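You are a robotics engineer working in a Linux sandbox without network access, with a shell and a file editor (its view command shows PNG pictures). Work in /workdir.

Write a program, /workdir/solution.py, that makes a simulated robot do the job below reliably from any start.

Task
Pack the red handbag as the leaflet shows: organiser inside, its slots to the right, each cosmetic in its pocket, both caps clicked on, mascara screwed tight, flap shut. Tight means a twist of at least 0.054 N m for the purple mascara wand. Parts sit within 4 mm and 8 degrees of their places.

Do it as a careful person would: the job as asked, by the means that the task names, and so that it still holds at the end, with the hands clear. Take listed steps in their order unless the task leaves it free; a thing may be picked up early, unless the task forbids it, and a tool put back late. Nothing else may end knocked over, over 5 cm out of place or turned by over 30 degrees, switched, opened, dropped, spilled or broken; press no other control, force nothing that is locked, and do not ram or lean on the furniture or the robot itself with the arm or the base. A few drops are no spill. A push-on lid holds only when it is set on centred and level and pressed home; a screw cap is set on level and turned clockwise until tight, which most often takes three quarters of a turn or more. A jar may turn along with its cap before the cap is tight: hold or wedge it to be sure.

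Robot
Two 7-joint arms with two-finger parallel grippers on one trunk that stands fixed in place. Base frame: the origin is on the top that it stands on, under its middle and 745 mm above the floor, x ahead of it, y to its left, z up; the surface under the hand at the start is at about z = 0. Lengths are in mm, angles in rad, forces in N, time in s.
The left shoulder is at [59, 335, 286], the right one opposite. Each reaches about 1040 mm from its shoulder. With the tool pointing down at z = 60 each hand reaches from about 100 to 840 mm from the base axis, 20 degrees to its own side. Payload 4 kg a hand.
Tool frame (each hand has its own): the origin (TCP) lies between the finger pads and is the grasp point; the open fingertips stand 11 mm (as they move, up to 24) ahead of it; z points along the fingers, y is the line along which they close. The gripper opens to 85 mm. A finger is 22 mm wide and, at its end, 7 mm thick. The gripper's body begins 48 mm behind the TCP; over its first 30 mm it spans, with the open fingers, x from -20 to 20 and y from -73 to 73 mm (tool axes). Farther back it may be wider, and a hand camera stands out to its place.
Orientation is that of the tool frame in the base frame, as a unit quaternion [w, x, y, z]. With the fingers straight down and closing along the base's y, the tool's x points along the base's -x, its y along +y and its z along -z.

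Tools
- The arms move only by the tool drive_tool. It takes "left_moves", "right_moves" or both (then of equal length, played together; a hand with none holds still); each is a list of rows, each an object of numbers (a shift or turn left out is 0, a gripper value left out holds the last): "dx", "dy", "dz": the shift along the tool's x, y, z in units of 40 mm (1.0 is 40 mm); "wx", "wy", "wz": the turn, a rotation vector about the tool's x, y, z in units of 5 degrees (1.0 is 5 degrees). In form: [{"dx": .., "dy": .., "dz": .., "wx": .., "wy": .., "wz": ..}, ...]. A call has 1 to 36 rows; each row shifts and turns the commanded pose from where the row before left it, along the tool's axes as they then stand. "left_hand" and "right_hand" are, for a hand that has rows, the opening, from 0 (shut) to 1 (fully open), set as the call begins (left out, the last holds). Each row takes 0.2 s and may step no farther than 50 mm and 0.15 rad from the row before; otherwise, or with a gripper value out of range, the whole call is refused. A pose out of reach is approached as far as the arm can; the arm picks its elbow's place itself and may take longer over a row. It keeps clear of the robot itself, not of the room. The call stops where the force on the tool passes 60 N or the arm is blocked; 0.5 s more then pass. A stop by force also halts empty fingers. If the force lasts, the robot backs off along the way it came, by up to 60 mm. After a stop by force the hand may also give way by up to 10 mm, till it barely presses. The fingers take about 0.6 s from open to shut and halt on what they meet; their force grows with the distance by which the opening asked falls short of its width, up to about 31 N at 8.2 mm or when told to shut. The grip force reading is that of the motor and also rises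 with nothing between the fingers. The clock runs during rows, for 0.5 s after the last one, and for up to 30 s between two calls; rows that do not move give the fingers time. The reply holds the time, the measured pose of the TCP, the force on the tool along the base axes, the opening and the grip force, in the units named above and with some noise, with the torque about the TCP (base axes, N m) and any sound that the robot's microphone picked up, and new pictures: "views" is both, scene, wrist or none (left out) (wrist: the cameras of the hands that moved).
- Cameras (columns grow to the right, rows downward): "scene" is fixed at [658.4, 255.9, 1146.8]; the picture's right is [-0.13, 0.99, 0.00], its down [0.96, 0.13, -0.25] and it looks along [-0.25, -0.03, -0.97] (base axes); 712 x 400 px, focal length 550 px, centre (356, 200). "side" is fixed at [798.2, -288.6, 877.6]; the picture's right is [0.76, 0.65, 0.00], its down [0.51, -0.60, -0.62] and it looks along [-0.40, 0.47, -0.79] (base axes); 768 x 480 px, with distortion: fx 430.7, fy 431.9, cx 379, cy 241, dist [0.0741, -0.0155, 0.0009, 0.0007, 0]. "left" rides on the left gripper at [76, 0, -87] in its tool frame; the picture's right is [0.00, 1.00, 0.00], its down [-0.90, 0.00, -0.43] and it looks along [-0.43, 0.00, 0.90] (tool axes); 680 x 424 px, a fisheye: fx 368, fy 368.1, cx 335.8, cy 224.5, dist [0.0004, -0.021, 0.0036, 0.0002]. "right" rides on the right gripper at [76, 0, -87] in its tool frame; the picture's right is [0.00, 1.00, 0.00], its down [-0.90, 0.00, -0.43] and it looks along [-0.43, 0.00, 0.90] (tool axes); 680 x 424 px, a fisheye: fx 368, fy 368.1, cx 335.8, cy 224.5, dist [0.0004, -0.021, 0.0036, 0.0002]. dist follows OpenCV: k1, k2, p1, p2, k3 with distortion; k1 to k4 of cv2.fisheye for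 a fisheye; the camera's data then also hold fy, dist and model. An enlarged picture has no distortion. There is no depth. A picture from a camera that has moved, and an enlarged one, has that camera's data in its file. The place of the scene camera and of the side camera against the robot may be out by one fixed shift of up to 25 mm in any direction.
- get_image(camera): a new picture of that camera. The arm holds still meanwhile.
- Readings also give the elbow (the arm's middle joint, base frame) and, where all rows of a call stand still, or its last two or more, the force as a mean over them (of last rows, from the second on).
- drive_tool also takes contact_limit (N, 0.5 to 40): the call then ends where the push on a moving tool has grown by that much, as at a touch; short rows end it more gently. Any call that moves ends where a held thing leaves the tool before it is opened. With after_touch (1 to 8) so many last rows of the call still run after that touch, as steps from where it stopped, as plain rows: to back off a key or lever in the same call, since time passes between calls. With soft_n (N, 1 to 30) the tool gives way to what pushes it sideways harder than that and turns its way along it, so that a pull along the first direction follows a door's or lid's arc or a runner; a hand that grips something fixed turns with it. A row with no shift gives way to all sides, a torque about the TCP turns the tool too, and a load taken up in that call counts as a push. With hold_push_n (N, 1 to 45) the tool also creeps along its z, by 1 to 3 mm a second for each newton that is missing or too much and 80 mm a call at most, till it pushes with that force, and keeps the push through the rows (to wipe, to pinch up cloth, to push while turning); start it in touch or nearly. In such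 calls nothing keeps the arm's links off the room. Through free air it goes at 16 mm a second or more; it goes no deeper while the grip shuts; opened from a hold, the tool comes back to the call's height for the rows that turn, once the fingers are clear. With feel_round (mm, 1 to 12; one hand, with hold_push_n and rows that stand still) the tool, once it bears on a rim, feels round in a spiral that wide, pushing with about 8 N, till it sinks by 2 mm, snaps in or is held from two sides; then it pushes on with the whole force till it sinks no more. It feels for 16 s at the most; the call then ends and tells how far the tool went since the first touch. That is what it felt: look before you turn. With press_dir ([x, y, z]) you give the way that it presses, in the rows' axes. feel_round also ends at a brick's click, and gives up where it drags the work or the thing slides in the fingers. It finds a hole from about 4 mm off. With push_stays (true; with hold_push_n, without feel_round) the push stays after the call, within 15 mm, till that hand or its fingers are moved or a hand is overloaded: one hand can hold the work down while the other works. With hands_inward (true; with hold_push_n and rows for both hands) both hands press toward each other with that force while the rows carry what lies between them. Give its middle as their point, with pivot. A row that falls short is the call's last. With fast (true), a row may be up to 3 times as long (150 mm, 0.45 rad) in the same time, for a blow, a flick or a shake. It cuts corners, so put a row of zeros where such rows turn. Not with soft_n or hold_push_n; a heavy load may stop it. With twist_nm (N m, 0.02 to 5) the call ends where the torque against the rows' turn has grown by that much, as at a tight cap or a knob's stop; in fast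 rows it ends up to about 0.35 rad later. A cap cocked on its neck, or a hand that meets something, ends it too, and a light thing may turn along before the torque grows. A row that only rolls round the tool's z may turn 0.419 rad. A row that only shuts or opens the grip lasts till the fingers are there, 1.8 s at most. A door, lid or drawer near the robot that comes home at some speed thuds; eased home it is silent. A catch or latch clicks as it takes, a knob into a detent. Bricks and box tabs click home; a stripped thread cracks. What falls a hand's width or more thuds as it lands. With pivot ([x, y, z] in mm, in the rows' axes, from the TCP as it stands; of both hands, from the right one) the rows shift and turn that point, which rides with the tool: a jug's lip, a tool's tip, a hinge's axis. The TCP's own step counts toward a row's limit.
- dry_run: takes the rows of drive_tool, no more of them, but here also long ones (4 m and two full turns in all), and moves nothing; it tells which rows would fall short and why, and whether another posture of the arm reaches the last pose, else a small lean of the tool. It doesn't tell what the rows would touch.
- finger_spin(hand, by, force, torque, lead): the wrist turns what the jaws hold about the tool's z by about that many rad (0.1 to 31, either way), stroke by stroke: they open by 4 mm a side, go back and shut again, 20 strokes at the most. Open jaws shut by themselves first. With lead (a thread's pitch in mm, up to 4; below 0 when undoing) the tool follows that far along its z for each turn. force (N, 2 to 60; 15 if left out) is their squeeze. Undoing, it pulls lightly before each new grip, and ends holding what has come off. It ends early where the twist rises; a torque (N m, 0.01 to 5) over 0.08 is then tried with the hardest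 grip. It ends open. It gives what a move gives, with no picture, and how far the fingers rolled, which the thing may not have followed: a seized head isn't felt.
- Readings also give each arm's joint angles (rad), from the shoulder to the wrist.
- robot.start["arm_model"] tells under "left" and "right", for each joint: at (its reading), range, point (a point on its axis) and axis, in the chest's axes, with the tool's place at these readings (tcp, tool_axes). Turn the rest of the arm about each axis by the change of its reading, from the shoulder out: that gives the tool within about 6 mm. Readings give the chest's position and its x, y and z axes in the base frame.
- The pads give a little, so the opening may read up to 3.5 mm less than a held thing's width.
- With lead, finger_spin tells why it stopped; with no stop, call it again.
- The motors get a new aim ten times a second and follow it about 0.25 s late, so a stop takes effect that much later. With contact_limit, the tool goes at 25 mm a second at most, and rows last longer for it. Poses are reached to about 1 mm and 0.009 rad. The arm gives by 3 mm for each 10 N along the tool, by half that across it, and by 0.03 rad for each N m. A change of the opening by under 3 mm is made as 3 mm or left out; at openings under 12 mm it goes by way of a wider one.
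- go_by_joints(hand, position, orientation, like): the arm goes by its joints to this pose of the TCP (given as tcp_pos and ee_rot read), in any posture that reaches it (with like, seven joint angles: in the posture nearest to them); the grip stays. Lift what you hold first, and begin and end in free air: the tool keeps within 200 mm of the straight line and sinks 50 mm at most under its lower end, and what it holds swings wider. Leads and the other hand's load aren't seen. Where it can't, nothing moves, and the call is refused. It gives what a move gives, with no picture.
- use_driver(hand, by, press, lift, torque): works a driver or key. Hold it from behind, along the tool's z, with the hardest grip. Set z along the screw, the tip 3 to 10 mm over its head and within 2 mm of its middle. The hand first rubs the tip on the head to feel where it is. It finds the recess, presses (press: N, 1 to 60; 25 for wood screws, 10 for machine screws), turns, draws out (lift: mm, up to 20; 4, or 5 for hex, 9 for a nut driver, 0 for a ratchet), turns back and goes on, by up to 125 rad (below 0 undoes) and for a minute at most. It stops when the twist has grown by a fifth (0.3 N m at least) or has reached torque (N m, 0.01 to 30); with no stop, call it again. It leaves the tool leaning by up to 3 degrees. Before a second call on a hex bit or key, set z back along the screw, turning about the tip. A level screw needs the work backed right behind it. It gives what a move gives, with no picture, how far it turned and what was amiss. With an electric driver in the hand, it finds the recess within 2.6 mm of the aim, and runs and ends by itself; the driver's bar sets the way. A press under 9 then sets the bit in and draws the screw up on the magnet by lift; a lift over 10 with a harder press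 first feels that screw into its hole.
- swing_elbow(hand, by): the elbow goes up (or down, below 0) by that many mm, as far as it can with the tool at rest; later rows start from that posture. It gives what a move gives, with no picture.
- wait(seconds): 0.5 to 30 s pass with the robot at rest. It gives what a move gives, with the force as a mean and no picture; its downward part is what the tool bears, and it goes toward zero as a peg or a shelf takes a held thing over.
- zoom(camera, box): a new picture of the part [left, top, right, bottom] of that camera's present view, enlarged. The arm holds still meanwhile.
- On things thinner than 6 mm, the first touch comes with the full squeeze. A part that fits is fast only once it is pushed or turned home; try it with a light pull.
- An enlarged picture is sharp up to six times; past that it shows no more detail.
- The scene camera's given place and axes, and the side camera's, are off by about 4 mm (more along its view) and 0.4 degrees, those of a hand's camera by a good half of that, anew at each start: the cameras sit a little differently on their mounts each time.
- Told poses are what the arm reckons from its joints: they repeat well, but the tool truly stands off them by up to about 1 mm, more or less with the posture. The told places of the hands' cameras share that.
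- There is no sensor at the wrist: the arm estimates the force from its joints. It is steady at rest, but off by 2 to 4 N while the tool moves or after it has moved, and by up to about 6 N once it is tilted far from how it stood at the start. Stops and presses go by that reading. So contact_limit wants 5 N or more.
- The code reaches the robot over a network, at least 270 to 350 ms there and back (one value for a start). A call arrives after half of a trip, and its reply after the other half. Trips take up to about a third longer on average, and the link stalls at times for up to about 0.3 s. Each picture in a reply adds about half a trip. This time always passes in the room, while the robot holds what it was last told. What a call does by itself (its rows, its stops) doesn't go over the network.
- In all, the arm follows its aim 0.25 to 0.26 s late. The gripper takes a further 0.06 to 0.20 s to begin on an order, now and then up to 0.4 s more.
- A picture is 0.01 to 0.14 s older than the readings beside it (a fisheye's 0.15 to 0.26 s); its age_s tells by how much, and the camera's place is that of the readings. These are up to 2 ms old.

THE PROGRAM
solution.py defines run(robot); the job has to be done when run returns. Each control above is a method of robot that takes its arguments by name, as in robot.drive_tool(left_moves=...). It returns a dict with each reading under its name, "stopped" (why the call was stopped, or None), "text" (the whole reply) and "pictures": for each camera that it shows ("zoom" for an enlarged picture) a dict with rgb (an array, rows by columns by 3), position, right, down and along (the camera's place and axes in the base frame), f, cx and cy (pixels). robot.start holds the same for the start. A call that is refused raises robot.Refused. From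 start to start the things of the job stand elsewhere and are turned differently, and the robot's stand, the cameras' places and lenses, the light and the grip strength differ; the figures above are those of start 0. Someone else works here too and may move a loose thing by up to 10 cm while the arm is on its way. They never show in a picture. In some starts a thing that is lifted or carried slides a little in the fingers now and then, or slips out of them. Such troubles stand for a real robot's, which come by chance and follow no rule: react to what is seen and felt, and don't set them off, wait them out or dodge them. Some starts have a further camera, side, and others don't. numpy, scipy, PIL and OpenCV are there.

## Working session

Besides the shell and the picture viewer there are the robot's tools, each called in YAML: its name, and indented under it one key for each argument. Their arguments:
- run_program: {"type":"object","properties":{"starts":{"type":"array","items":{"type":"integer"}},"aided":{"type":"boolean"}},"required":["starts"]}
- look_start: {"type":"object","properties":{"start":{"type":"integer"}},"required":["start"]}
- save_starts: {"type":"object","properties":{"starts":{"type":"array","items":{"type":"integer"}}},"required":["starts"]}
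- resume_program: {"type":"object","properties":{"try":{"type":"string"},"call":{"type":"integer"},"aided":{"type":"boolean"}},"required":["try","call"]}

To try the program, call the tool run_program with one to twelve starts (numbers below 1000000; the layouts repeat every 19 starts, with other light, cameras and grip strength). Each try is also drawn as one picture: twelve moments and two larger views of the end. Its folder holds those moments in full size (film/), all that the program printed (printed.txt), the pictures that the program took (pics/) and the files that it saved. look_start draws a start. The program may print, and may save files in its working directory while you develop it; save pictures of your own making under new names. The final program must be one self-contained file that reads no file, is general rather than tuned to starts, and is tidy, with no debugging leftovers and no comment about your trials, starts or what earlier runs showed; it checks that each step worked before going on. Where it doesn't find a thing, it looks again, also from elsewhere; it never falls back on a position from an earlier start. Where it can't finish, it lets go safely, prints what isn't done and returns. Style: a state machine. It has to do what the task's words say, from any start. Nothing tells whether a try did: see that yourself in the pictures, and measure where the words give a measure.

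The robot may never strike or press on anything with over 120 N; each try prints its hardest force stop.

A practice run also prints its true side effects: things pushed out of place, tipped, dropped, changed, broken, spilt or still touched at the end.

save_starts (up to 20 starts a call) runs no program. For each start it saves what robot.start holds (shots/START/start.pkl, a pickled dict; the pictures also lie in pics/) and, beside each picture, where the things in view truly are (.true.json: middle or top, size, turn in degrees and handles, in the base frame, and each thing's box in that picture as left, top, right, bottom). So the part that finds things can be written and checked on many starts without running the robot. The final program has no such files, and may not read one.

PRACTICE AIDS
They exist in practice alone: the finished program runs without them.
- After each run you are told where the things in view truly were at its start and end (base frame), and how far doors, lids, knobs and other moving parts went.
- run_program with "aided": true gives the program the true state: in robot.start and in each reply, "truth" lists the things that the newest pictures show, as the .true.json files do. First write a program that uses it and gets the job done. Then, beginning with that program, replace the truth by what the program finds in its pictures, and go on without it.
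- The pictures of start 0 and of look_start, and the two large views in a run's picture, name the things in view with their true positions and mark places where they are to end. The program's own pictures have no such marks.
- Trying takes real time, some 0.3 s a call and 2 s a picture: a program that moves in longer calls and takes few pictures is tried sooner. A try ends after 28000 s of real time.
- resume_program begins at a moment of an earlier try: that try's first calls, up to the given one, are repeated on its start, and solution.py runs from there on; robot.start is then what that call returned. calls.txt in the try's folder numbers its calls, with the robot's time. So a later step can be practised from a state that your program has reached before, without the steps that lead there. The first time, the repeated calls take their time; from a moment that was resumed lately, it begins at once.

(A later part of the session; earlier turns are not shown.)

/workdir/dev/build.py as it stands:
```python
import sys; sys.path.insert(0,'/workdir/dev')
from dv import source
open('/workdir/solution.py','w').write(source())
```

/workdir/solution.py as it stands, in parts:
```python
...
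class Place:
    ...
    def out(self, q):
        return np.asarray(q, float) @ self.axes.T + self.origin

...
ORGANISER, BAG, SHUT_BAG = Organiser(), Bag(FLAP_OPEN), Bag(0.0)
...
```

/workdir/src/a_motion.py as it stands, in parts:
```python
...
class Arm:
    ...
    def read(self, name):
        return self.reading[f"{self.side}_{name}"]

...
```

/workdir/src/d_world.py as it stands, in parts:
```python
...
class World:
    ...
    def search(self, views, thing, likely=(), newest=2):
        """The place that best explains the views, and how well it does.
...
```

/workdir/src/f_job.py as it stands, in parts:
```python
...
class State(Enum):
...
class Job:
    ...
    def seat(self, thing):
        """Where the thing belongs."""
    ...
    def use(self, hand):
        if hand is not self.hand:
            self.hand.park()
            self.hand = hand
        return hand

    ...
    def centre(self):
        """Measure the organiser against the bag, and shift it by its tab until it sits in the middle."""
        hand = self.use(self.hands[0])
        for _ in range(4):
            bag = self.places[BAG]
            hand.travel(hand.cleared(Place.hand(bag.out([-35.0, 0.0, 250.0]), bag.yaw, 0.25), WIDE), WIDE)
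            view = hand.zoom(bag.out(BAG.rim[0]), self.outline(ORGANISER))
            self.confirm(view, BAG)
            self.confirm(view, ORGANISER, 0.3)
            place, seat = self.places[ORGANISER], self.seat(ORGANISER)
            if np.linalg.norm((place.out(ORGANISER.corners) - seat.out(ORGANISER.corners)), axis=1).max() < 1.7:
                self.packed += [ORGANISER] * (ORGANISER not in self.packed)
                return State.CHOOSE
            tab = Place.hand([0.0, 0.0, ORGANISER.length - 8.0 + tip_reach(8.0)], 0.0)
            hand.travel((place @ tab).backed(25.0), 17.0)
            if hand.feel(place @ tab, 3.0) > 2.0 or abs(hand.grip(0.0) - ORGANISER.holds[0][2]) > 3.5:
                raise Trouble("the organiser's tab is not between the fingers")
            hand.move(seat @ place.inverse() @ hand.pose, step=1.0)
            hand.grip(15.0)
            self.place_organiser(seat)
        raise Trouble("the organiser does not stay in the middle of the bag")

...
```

```bash
cd /workdir; sed -n 120,209p src/c_models.py; python3 - <<'E'
from PIL import Image
ims=[Image.open(f'runs/069_start206/pics/{i}_zoom.png') for i in ('088','090','099','129','134','143')]
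W=max(i.width for i in ims);H=max(i.height for i in ims)
o=Image.new('RGB',(W*3,H*2))
for k,i in enumerate(ims): o.paste(i,((k%3)*W,(k//3)*H))
o.resize((1530,1020)).save('my/l206.png')
E
```

```text
                    points = centre + self.rounding * out + s * along
                    curves.append((points, np.tile(along, (len(s), 1)), np.tile(out, (len(s), 1))))
                    visible.append(np.full(len(s), min(out @ a, out @ b) > 0))
        return [(*joined(curves), self.colour, np.concatenate(visible))]


LIPSTICK = Turned("lipstick", "gold", [(0, 34, 9.5, 9.5, "gold"), (34, 56.5, 6.9, 6.9, "gold"), (56.5, 65, 5.7, 5.7, "red"),
                                       (65, 71, 5.7, 2.0, "red")], 43.0, QUARTER)
MASCARA = Turned("mascara", "purple", [(0, 62, 8.0, 8.0, "purple")], 46.0, QUARTER, hollow=(62.0, 3.5))
PERFUME = Turned("perfume", "teal", [(0, 60, 11.5, 11.5, "teal"), (60, 72, 7.6, 7.6, None), (72, 79, 6.2, 6.2, None),
                                     (79, 80, 6.2, 5.4, None)], 44.0, -QUARTER)
SERUM = Turned("serum", "orange", [(0, 50, 14.0, 14.0, "orange"), (50, 55, 13.0, 9.0, "orange"), (55, 69, 9.5, 9.5, None),
                                   (69, 93, 6.0, 6.0, None)], 57.0, QUARTER)
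LIPSTICK_CAP = Turned("lipstick cap", "gold", [(0, 42, 9.5, 9.5, "gold")], 28.0, QUARTER, hollow=(0.0, 7.0))
PERFUME_CAP = Turned("perfume cap", "teal", [(0, 26, 11.5, 11.5, "teal")], 10.0, -QUARTER, hollow=(0.0, 7.5))
WAND = Turned("mascara wand", "purple", [(0, 18, 2.6, 2.6, "black"), (18, 48, 1.6, 1.6, "black"), (48, 83, 8.0, 8.0, "purple")],
              69.0, -QUARTER)
CARTON = Slab("highlighter carton", "pink", (23.0, 8.0), 72.0, 0.5, [((0, 0, 54), 0.0, 16.0), ((0, 0, 54), QUARTER, 46.0)])
COMPACT = Slab("blusher compact", "black", (22.0, 6.0), 60.0, 3.8, [((0, -5, 47), -QUARTER, 44.0), ((0, 0, 42), 0.0, 12.0)])
BOARD = Slab("work board", None, (160.0, 380.0), BOARD_TOP)
STAND = Thing("wand stand", None, [disc(22.0, 0.0, 5.0), disc(7.0, 5.0, 54.0)])
# The room that is left to the leaflet, which leans back on its stand; the origin is the middle of its front edge.
LEAFLET = Thing("leaflet", None, [Solid((100.0, 260.0), 0.0, 340.0, at=(-100, 0), frame=Place(0 * UP, rotvec([0, -0.63, 0])))])

POCKETS = {LIPSTICK: -96.0, MASCARA: -64.0, PERFUME: -31.0, SERUM: 33.0, CARTON: 69.0, COMPACT: 101.0}
SEATS = {PERFUME_CAP: (PERFUME, 60.0), LIPSTICK_CAP: (LIPSTICK, 34.0), WAND: (MASCARA, 14.0)}
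# The board's own places for the things, in its frame.
RESTS = {LIPSTICK: (25, -330, 10), MASCARA: (25, -260, 10), PERFUME: (25, -190, 10), LIPSTICK_CAP: (105, -330, 10),
         WAND: (105, -260, 28), PERFUME_CAP: (105, -190, 22), SERUM: (70, 200, 22), CARTON: (-40, 220, 10),
         COMPACT: (-40, 300, 10), STAND: (105, -260, 22)}
BOARD.solids += [Solid(slab.half + 2.5, 0.0, BOARD_TOP + 0.1, 0.0, "black", RESTS[slab][:2]) for slab in (CARTON, COMPACT)]


class Organiser(Thing):
    holds = [((0, 0, 72), 0.0, 8.0), ((0, 0, 76), QUARTER, 38.0)] + [((0, y, 12), QUARTER, 66.0) for y in (-45, 45, -85, 85)]

    def __init__(self):
        super().__init__("organiser", "beige", [Solid((33.0, 116.0), 0.0, DECK, 16.5, "beige"),
                                                Solid((19.0, 4.0), DECK, 100.0, colour="beige")])
        self.border = oblong([0, 0, DECK], 33.0, 116.0, 16.5, (30, 12))
        self.mouths = joined([oblong([0, y, DECK], *(thing.half + 0.5), counts=(5, 12)) if isinstance(thing, Slab)
                              else ring([0, y, DECK], thing.half[0] + PLAY) for thing, y in POCKETS.items()])

    def outline(self, eye):
        facing_away = ((self.border[0] - eye) * self.border[2]).sum(1) > 0
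        return [(*self.mouths, "black", np.ones(len(self.mouths[0]), bool)), (*self.border, None, facing_away)]


class Bag(Thing):
    """The hollow bag, with its flap turned open by this angle."""

    def __init__(self, flap):
        hinge = Place(HINGE, rotvec([0, -flap, 0]))
        super().__init__("handbag", "red", [Solid((44.8, 123.6), BOARD_TOP, RIM, 28.0, "red"),
                                            Solid((FLAP_LONG / 2, 127.0), -2.5, 2.5, 0.0, "red", (FLAP_LONG / 2, 0), hinge),
                                            Solid((2.5, 127.0), -FLAP_LIP, 0.0, 0.0, "red", (FLAP_LONG - 2.5, 0), hinge)])
        self.inside = Solid((41.8, 120.6), BAG_FLOOR, 2000.0, 25.0)
        self.rim = oblong([0, 0, RIM - 0.7], 44.8, 123.6, 28.0, (36, 16))

    def distance(self, q):
        shell = np.maximum(self.solids[0].distance(q), -self.inside.distance(q))
        return np.min([shell] + [solid.distance(q) for solid in self.solids[1:]], 0)

    def entries(self, eye, rays):
        found, (enters, leaves) = super().entries(eye, rays), self.inside.crossing(eye, rays)
        found[0] = np.where((enters <= found[0]) & (found[0] < leaves), leaves, found[0])
        return found

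    def outline(self, eye):
        points, _, outward = self.rim
        return [(*self.rim, "red", (((points - eye) * outward).sum(1) > 0) & (points[:, 0] > -30))]


@lru_cache(maxsize=None)
def hand_shape(opening, with_wrist=True):
    """The fingers, and the gripper's body, camera and wrist behind them, in the tool's frame."""
    tip, half, solids = tip_reach(opening), opening / 2, []
    for side in (-1, 1):
        for wide, inner, outer, near, far in ((11, half, half + 7, 0, 6.5), (11, half, half + 13.3, 6.5, 40),
                                              (14, half, half + 32, 40, 52), (16, half / 2, half + 44, 52, 72)):
            solids.append(Solid((wide, (outer - inner) / 2), tip - far, tip - near, colour="robot",
                                at=(0, side * (inner + outer) / 2)))
    if with_wrist:
        solids += [Solid((21, 67 + opening / 12), -90, -47), disc(43, -170, -84), disc(51, -360, -166),
                   Solid((17, 24), -134, -78, at=(-45, 0)), Solid((25, 26), -124, -75, at=(81, 0)),
                   Solid((27, 50), -179, -120, at=(63, 0))]
    return Thing("hand", None, solids)


ORGANISER, BAG, SHUT_BAG = Organiser(), Bag(FLAP_OPEN), Bag(0.0)
```

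View /workdir/my/l206.png

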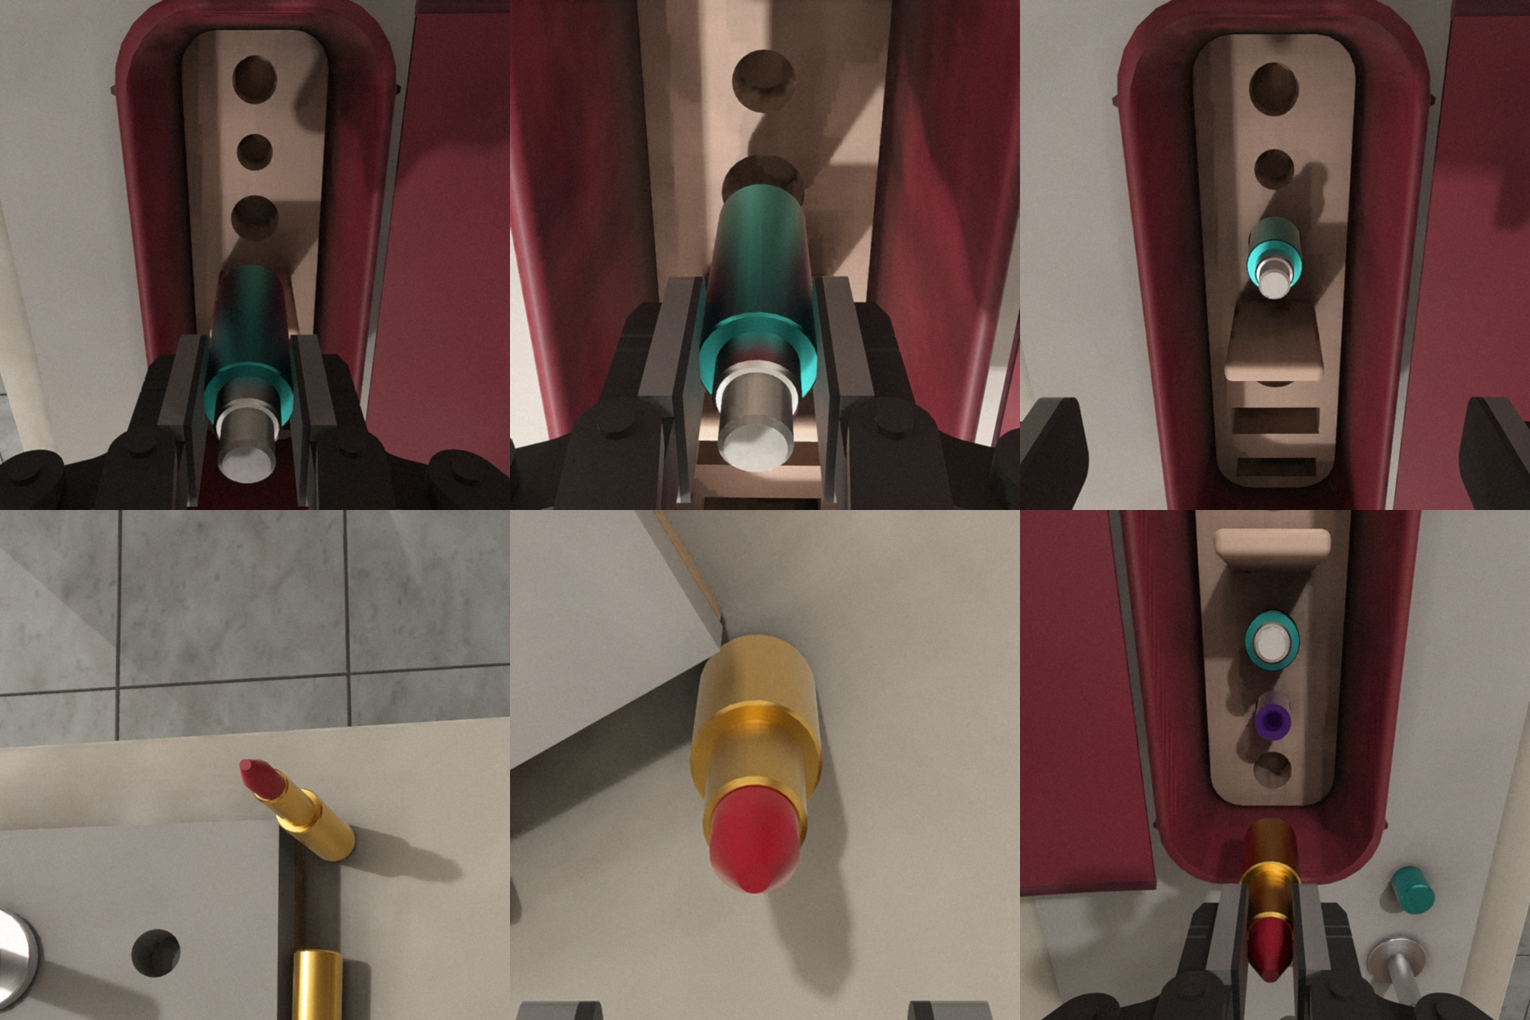

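```bash
cd /workdir; cat > /tmp/cen.py <<'E'
import glob,re,numpy as np,collections
cnt=collections.Counter(); seqs=[]
for f in sorted(glob.glob('runs/*/log.txt')):
    if int(f[5:8])<36: continue
    L=open(f).read().split('\n'); cur=None
    for l in L:
        if l.startswith('=='):
            if cur: seqs.append((f[5:-8],name,cur))
            cur=[] if l.startswith('== CENTRE') else None; name=l[10:18]
        elif cur is not None and 'refit handbag' in l:
            m=re.search(r'handbag \[(.*?)\] (\S+)',l); bag=np.array(m[1].split(),float); by=float(m[2]); t=re.search(r'TRUE \[(.*?)\] (\S+)',l); tb=t and np.array(eval(t[1]))
        elif cur is not None and 'refit organiser' in l:
            m=re.search(r'organiser \[(.*?)\] (\S+)',l); o=np.array(m[1].split(),float); oy=float(m[2]); t=re.search(r'TRUE \[(.*?)\] (\S+)',l); to=t and np.array(eval(t[1]))
            cur.append(((o-bag)[:2],oy-by,None if t is None or tb is None else (to-tb)[:2]))
for f,n,s in seqs:
    cnt[(n,len(s))]+=1
    if len(s)>2: print(f,n,' | '.join('%s %.1f'%(d.round(1),y) for d,y,t in s))
print(sorted(cnt.items()))
last=np.array([[*s[-1][0],s[-1][1]] for f,n,s in seqs if len(s)>1]); print('after shift',last.mean(0),last.std(0))
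E=np.array([t-d for f,n,s in seqs for d,y,t in s if t is not None]); print('true-est',len(E),E.mean(0),E.std(0))
E
python3 /tmp/cen.py; grep -A14 "== CENTRE" runs/046_start88/log.txt | cut -c1-200 | head -50
```

```text
041_start71 serum ca [50.3 -2.8] -0.2 | [49.7 -2.7] -0.3 | [49.6 -2.3] -0.2
041_start72 mascara  [51.5 -1.8] 0.0 | [50.3 -0.2] 0.2 | [49.8  0. ] 0.0
060_start164 organise [52.9 -0.5] 0.1 | [49.6 -2.1] -0.2 | [50.1 -1.3] -0.2
061_start172 serum ca [47.6 -0.8] 0.9 | [49.2  0.4] 0.4 | [49.8  0.3] 0.1
061_start175 mascara  [51.9 -2.9] 0.0 | [49.2 -3.1] -0.1 | [49.5 -2.8] 0.2
068_start5 serum ca [51.2  0.7] -0.3 | [49.5  2.7] 0.0 | [49.9  0.9] 0.0
[(('mascara ', 1), 14), (('mascara ', 2), 78), (('mascara ', 3), 2), (('organise', 1), 89), (('organise', 2), 25), (('organise', 3), 1), (('serum ca', 1), 54), (('serum ca', 2), 33), (('serum ca', 3), 3)]
after shift [ 4.91802817e+01 -3.00633803e+00 -3.30985915e-02] [3.38356091 7.77370264 0.2115409 ]
true-est 447 [-48.47628635   3.44608501] [3.63185282 8.30191087]
== CENTRE organiser call 34 t 86.4
 #35 drive l 2  [361.9, 290.3, 188.7] F [-0.7, -0.9, 0.3] op 28.0 E [123, 312, 702]   t 87.7
 #36 drive l 3 {'left_hand': 1.0} [325.9, 291.1, 249.2] F [0.6, -0.2, 1.6] op 85.0 E [-15, 370, 698]   t 89.6
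 #37 shot 10 left 
    refit handbag [310.4 291.  120.6] -0.1 share 0.72 moved [0.3 0.6 0. ] TRUE [360.0, 290.0, 80.0] 90.0 t0 ov028 (0.0s)
    refit organiser [361.5 290.5  78. ] -0.1 share 0.97 moved [1.5 0.2 0. ] TRUE [362.0, 290.0, 78.0] 90.0 t0 ov029 (0.0s)
== CHOOSE organiser call 37 t 89.6
== GRASP perfume call 37 t 89.6
    plan perfume left cost 0.00 direct True tcp [375. 100.  78.] psi -90 axis [ 0.  0. -1.] open 37 out 1 landing None (0.2s)
 #38 drive l 16 {'left_hand': 0.44} [373.9, 99.2, 189.1] F [0.9, -0.8, 1.1] op 37.1 E [174, 257, 684]   t 94.7
 #39 drive l 2  [374.4, 99.7, 147.1] F [0.2, 0.3, 1.0] op 37.1 E [194, 239, 674]   t 96.0
 #40 shot 11 left 
    refit perfume [374.7 100.2  50. ] -0.0 share 0.70 moved [0. 0. 0.] TRUE [375.0, 100.0, 50.0] 90.0 t0 ov030 (0.1s)
 #41 drive l 3  [374.8, 100.5, 107.3] F [-0.2, -0.4, 1.6] op 37.1 E [218, 223, 661]   t 98.0
 #42 drive l 9 {'contact_limit': 6.0} [375.4, 100.2, 77.8] F [-0.7, -0.4, 1.5] op 37.1 E [237, 210, 648]   t 100.7
--
== CENTRE mascara wand call 317 t 633.4
 #318 drive l 13 {'left_hand': 1.0} [324.7, 291.2, 250.2] F [-0.3, 0.3, 0.1] op 85.0 E [12, 445, 688]   t 637.8
 #319 shot 45 left 
    refit handbag [310.6 290.4 120.6] -0.1 share 0.72 moved [ 0.3 -0.6  0. ] TRUE [360.0, 290.0, 80.0] 90.0 t0 ov074 (0.0s)
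    refit organiser [363.  289.3  78. ] -0.1 share 0.95 moved [-0.  -0.2  0. ] TRUE [364.0, 289.0, 78.0] 90.0 t0 ov075 (0.0s)
 #320 drive l 3 {'left_hand': 0.2} [363.1, 289.1, 189.0] F [0.2, -1.1, 1.6] op 16.8 E [121, 250, 694]   t 640.6
 #321 drive l 2  [362.6, 289.6, 168.8] F [-0.7, -0.6, 0.6] op 16.8 E [135, 240, 690]   t 641.9
 #322 drive l 10 {'contact_limit': 6.0} [363.2, 289.3, 143.2] F [-0.2, 0.5, 1.2] op 16.8 E [158, 225, 681]   t 644.7
 #323 drive l 1 {'left_hand': 0.0} [363.4, 289.2, 143.4] F [0.3, 0.4, 1.3] op 8.0 E [158, 225, 681]   t 646.0
 #324 drive l 4  [360.6, 289.6, 143.4] F [0.7, -0.6, 0.6] op 8.0 E [156, 227, 682]   t 647.6
 #325 drive l 1 {'left_hand': 0.18} [360.6, 289.6, 143.4] F [0.5, -0.4, 0.7] op 15.0 E [156, 227, 682]   t 648.9
 #326 drive l 3  [361.6, 289.8, 189.6] F [-0.8, -0.7, 1.0] op 15.0 E [119, 256, 696]   t 650.4
 #327 drive l 3 {'left_hand': 1.0} [325.1, 290.6, 249.6] F [-0.4, -0.2, 1.1] op 85.0 E [15, 451, 687]   t 652.6
 #328 shot 46 left 
    refit handbag [310.5 290.5 120.6] -0.1 share 0.72 moved [-0.1  0.1  0. ] TRUE [360.0, 290.0, 80.0] 90.0 t0 ov076 (0.0s)
--
== CENTRE serum call 392 t 761.8
 #393 drive l 16 {'left_hand': 1.0} [324.7, 290.5, 250.2] F [0.0, 0.0, 1.3] op 85.0 E [-31, 243, 688]   t 766.6
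 #394 shot 59 left 
    refit handbag [311.1 291.1 120.6] -0.4 share 0.73 moved [0.6 0.3 0. ] TRUE [361.0, 290.0, 80.0] 90.0 t0 ov096 (0.0s)
    refit organiser [360.9 289.8  78. ] -0.6 share 0.94 moved [-0.1 -0.2  0. ] TRUE [362.0, 290.0, 78.0] 89.0 t0 ov097 (0.0s)
== CHOOSE serum call 394 t 766.6
== SHUT None call 394 t 766.6
 #395 drive l 2  [325.2, 290.6, 277.3] F [1.3, 0.5, 1.1] op 85.0 E [-41, 224, 681]   t 769.2
 #396 swing l 0 {'by': 300.0} [325.4, 290.8, 277.3] F [-0.9, 0.8, 2.0] op 85.0 E [-44, 252, 686]  left hand out of reach, approached as far as the arm can: row 1 t 770.8
 #397 drive l 2  [325.0, 290.8, 299.8] F [-0.1, 0.5, 1.9] op 85.0 E [-51, 238, 682]   t 772.0
 #398 go_by l 0  [207.8, 221.8, 360.1] F [-0.8, 0.4, 1.4] op 85.0 E [-60, 384, 686]   t 780.4
 #399 drive l 3 {'left_hand': 0.59} [206.2, 221.9, 283.7] F [-0.5, -0.1, 1.3] op 50.4 E [-50, 379, 689]   t 781.8
 #400 drive l 2  [207.2, 222.1, 248.9] F [0.4, 0.8, 0.5] op 50.4 E [-34, 373, 694]   t 783.1
 #401 drive l 13 {'contact_limit': 6.0} [207.6, 222.2, 194.0] F [-0.4, 0.0, 1.6] op 50.4 E [6, 357, 702]   t 786.5
    NEAR flap -2
```

```bash
cd /workdir; python3 - <<'E'
f='src/f_job.py'; s=open(f).read()
old='''        """Measure the organiser against the bag, and shift it by its tab until it sits in the middle."""
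        hand = self.use(self.hands[0])
'''
new='''        """Measure the organiser against the bag, and shift it by its tab until it sits in the middle."""
        hand, near_enough = self.use(self.hands[0]), 2.4 if self.failed is State.CENTRE else 1.7
'''
assert old in s; s=s.replace(old,new)
old="if np.linalg.norm((place.out(ORGANISER.corners) - seat.out(ORGANISER.corners)), axis=1).max() < 1.7:"
new="if np.linalg.norm(place.out(ORGANISER.corners) - seat.out(ORGANISER.corners), axis=1).max() < near_enough:"
assert old in s; s=s.replace(old,new)
open(f,'w').write(s)
E
python3 dev/build.py; python3 -c "import ast;ast.parse(open('solution.py').read())"; awk 'length>130' solution.py; diff old/sol_069.py solution.py
```

```text
1971c1971
<         hand = self.use(self.hands[0])
---
>         hand, near_enough = self.use(self.hands[0]), 2.4 if self.failed is State.CENTRE else 1.7
1979c1979
<             if np.linalg.norm((place.out(ORGANISER.corners) - seat.out(ORGANISER.corners)), axis=1).max() < 1.7:
---
>             if np.linalg.norm(place.out(ORGANISER.corners) - seat.out(ORGANISER.corners), axis=1).max() < near_enough:
```

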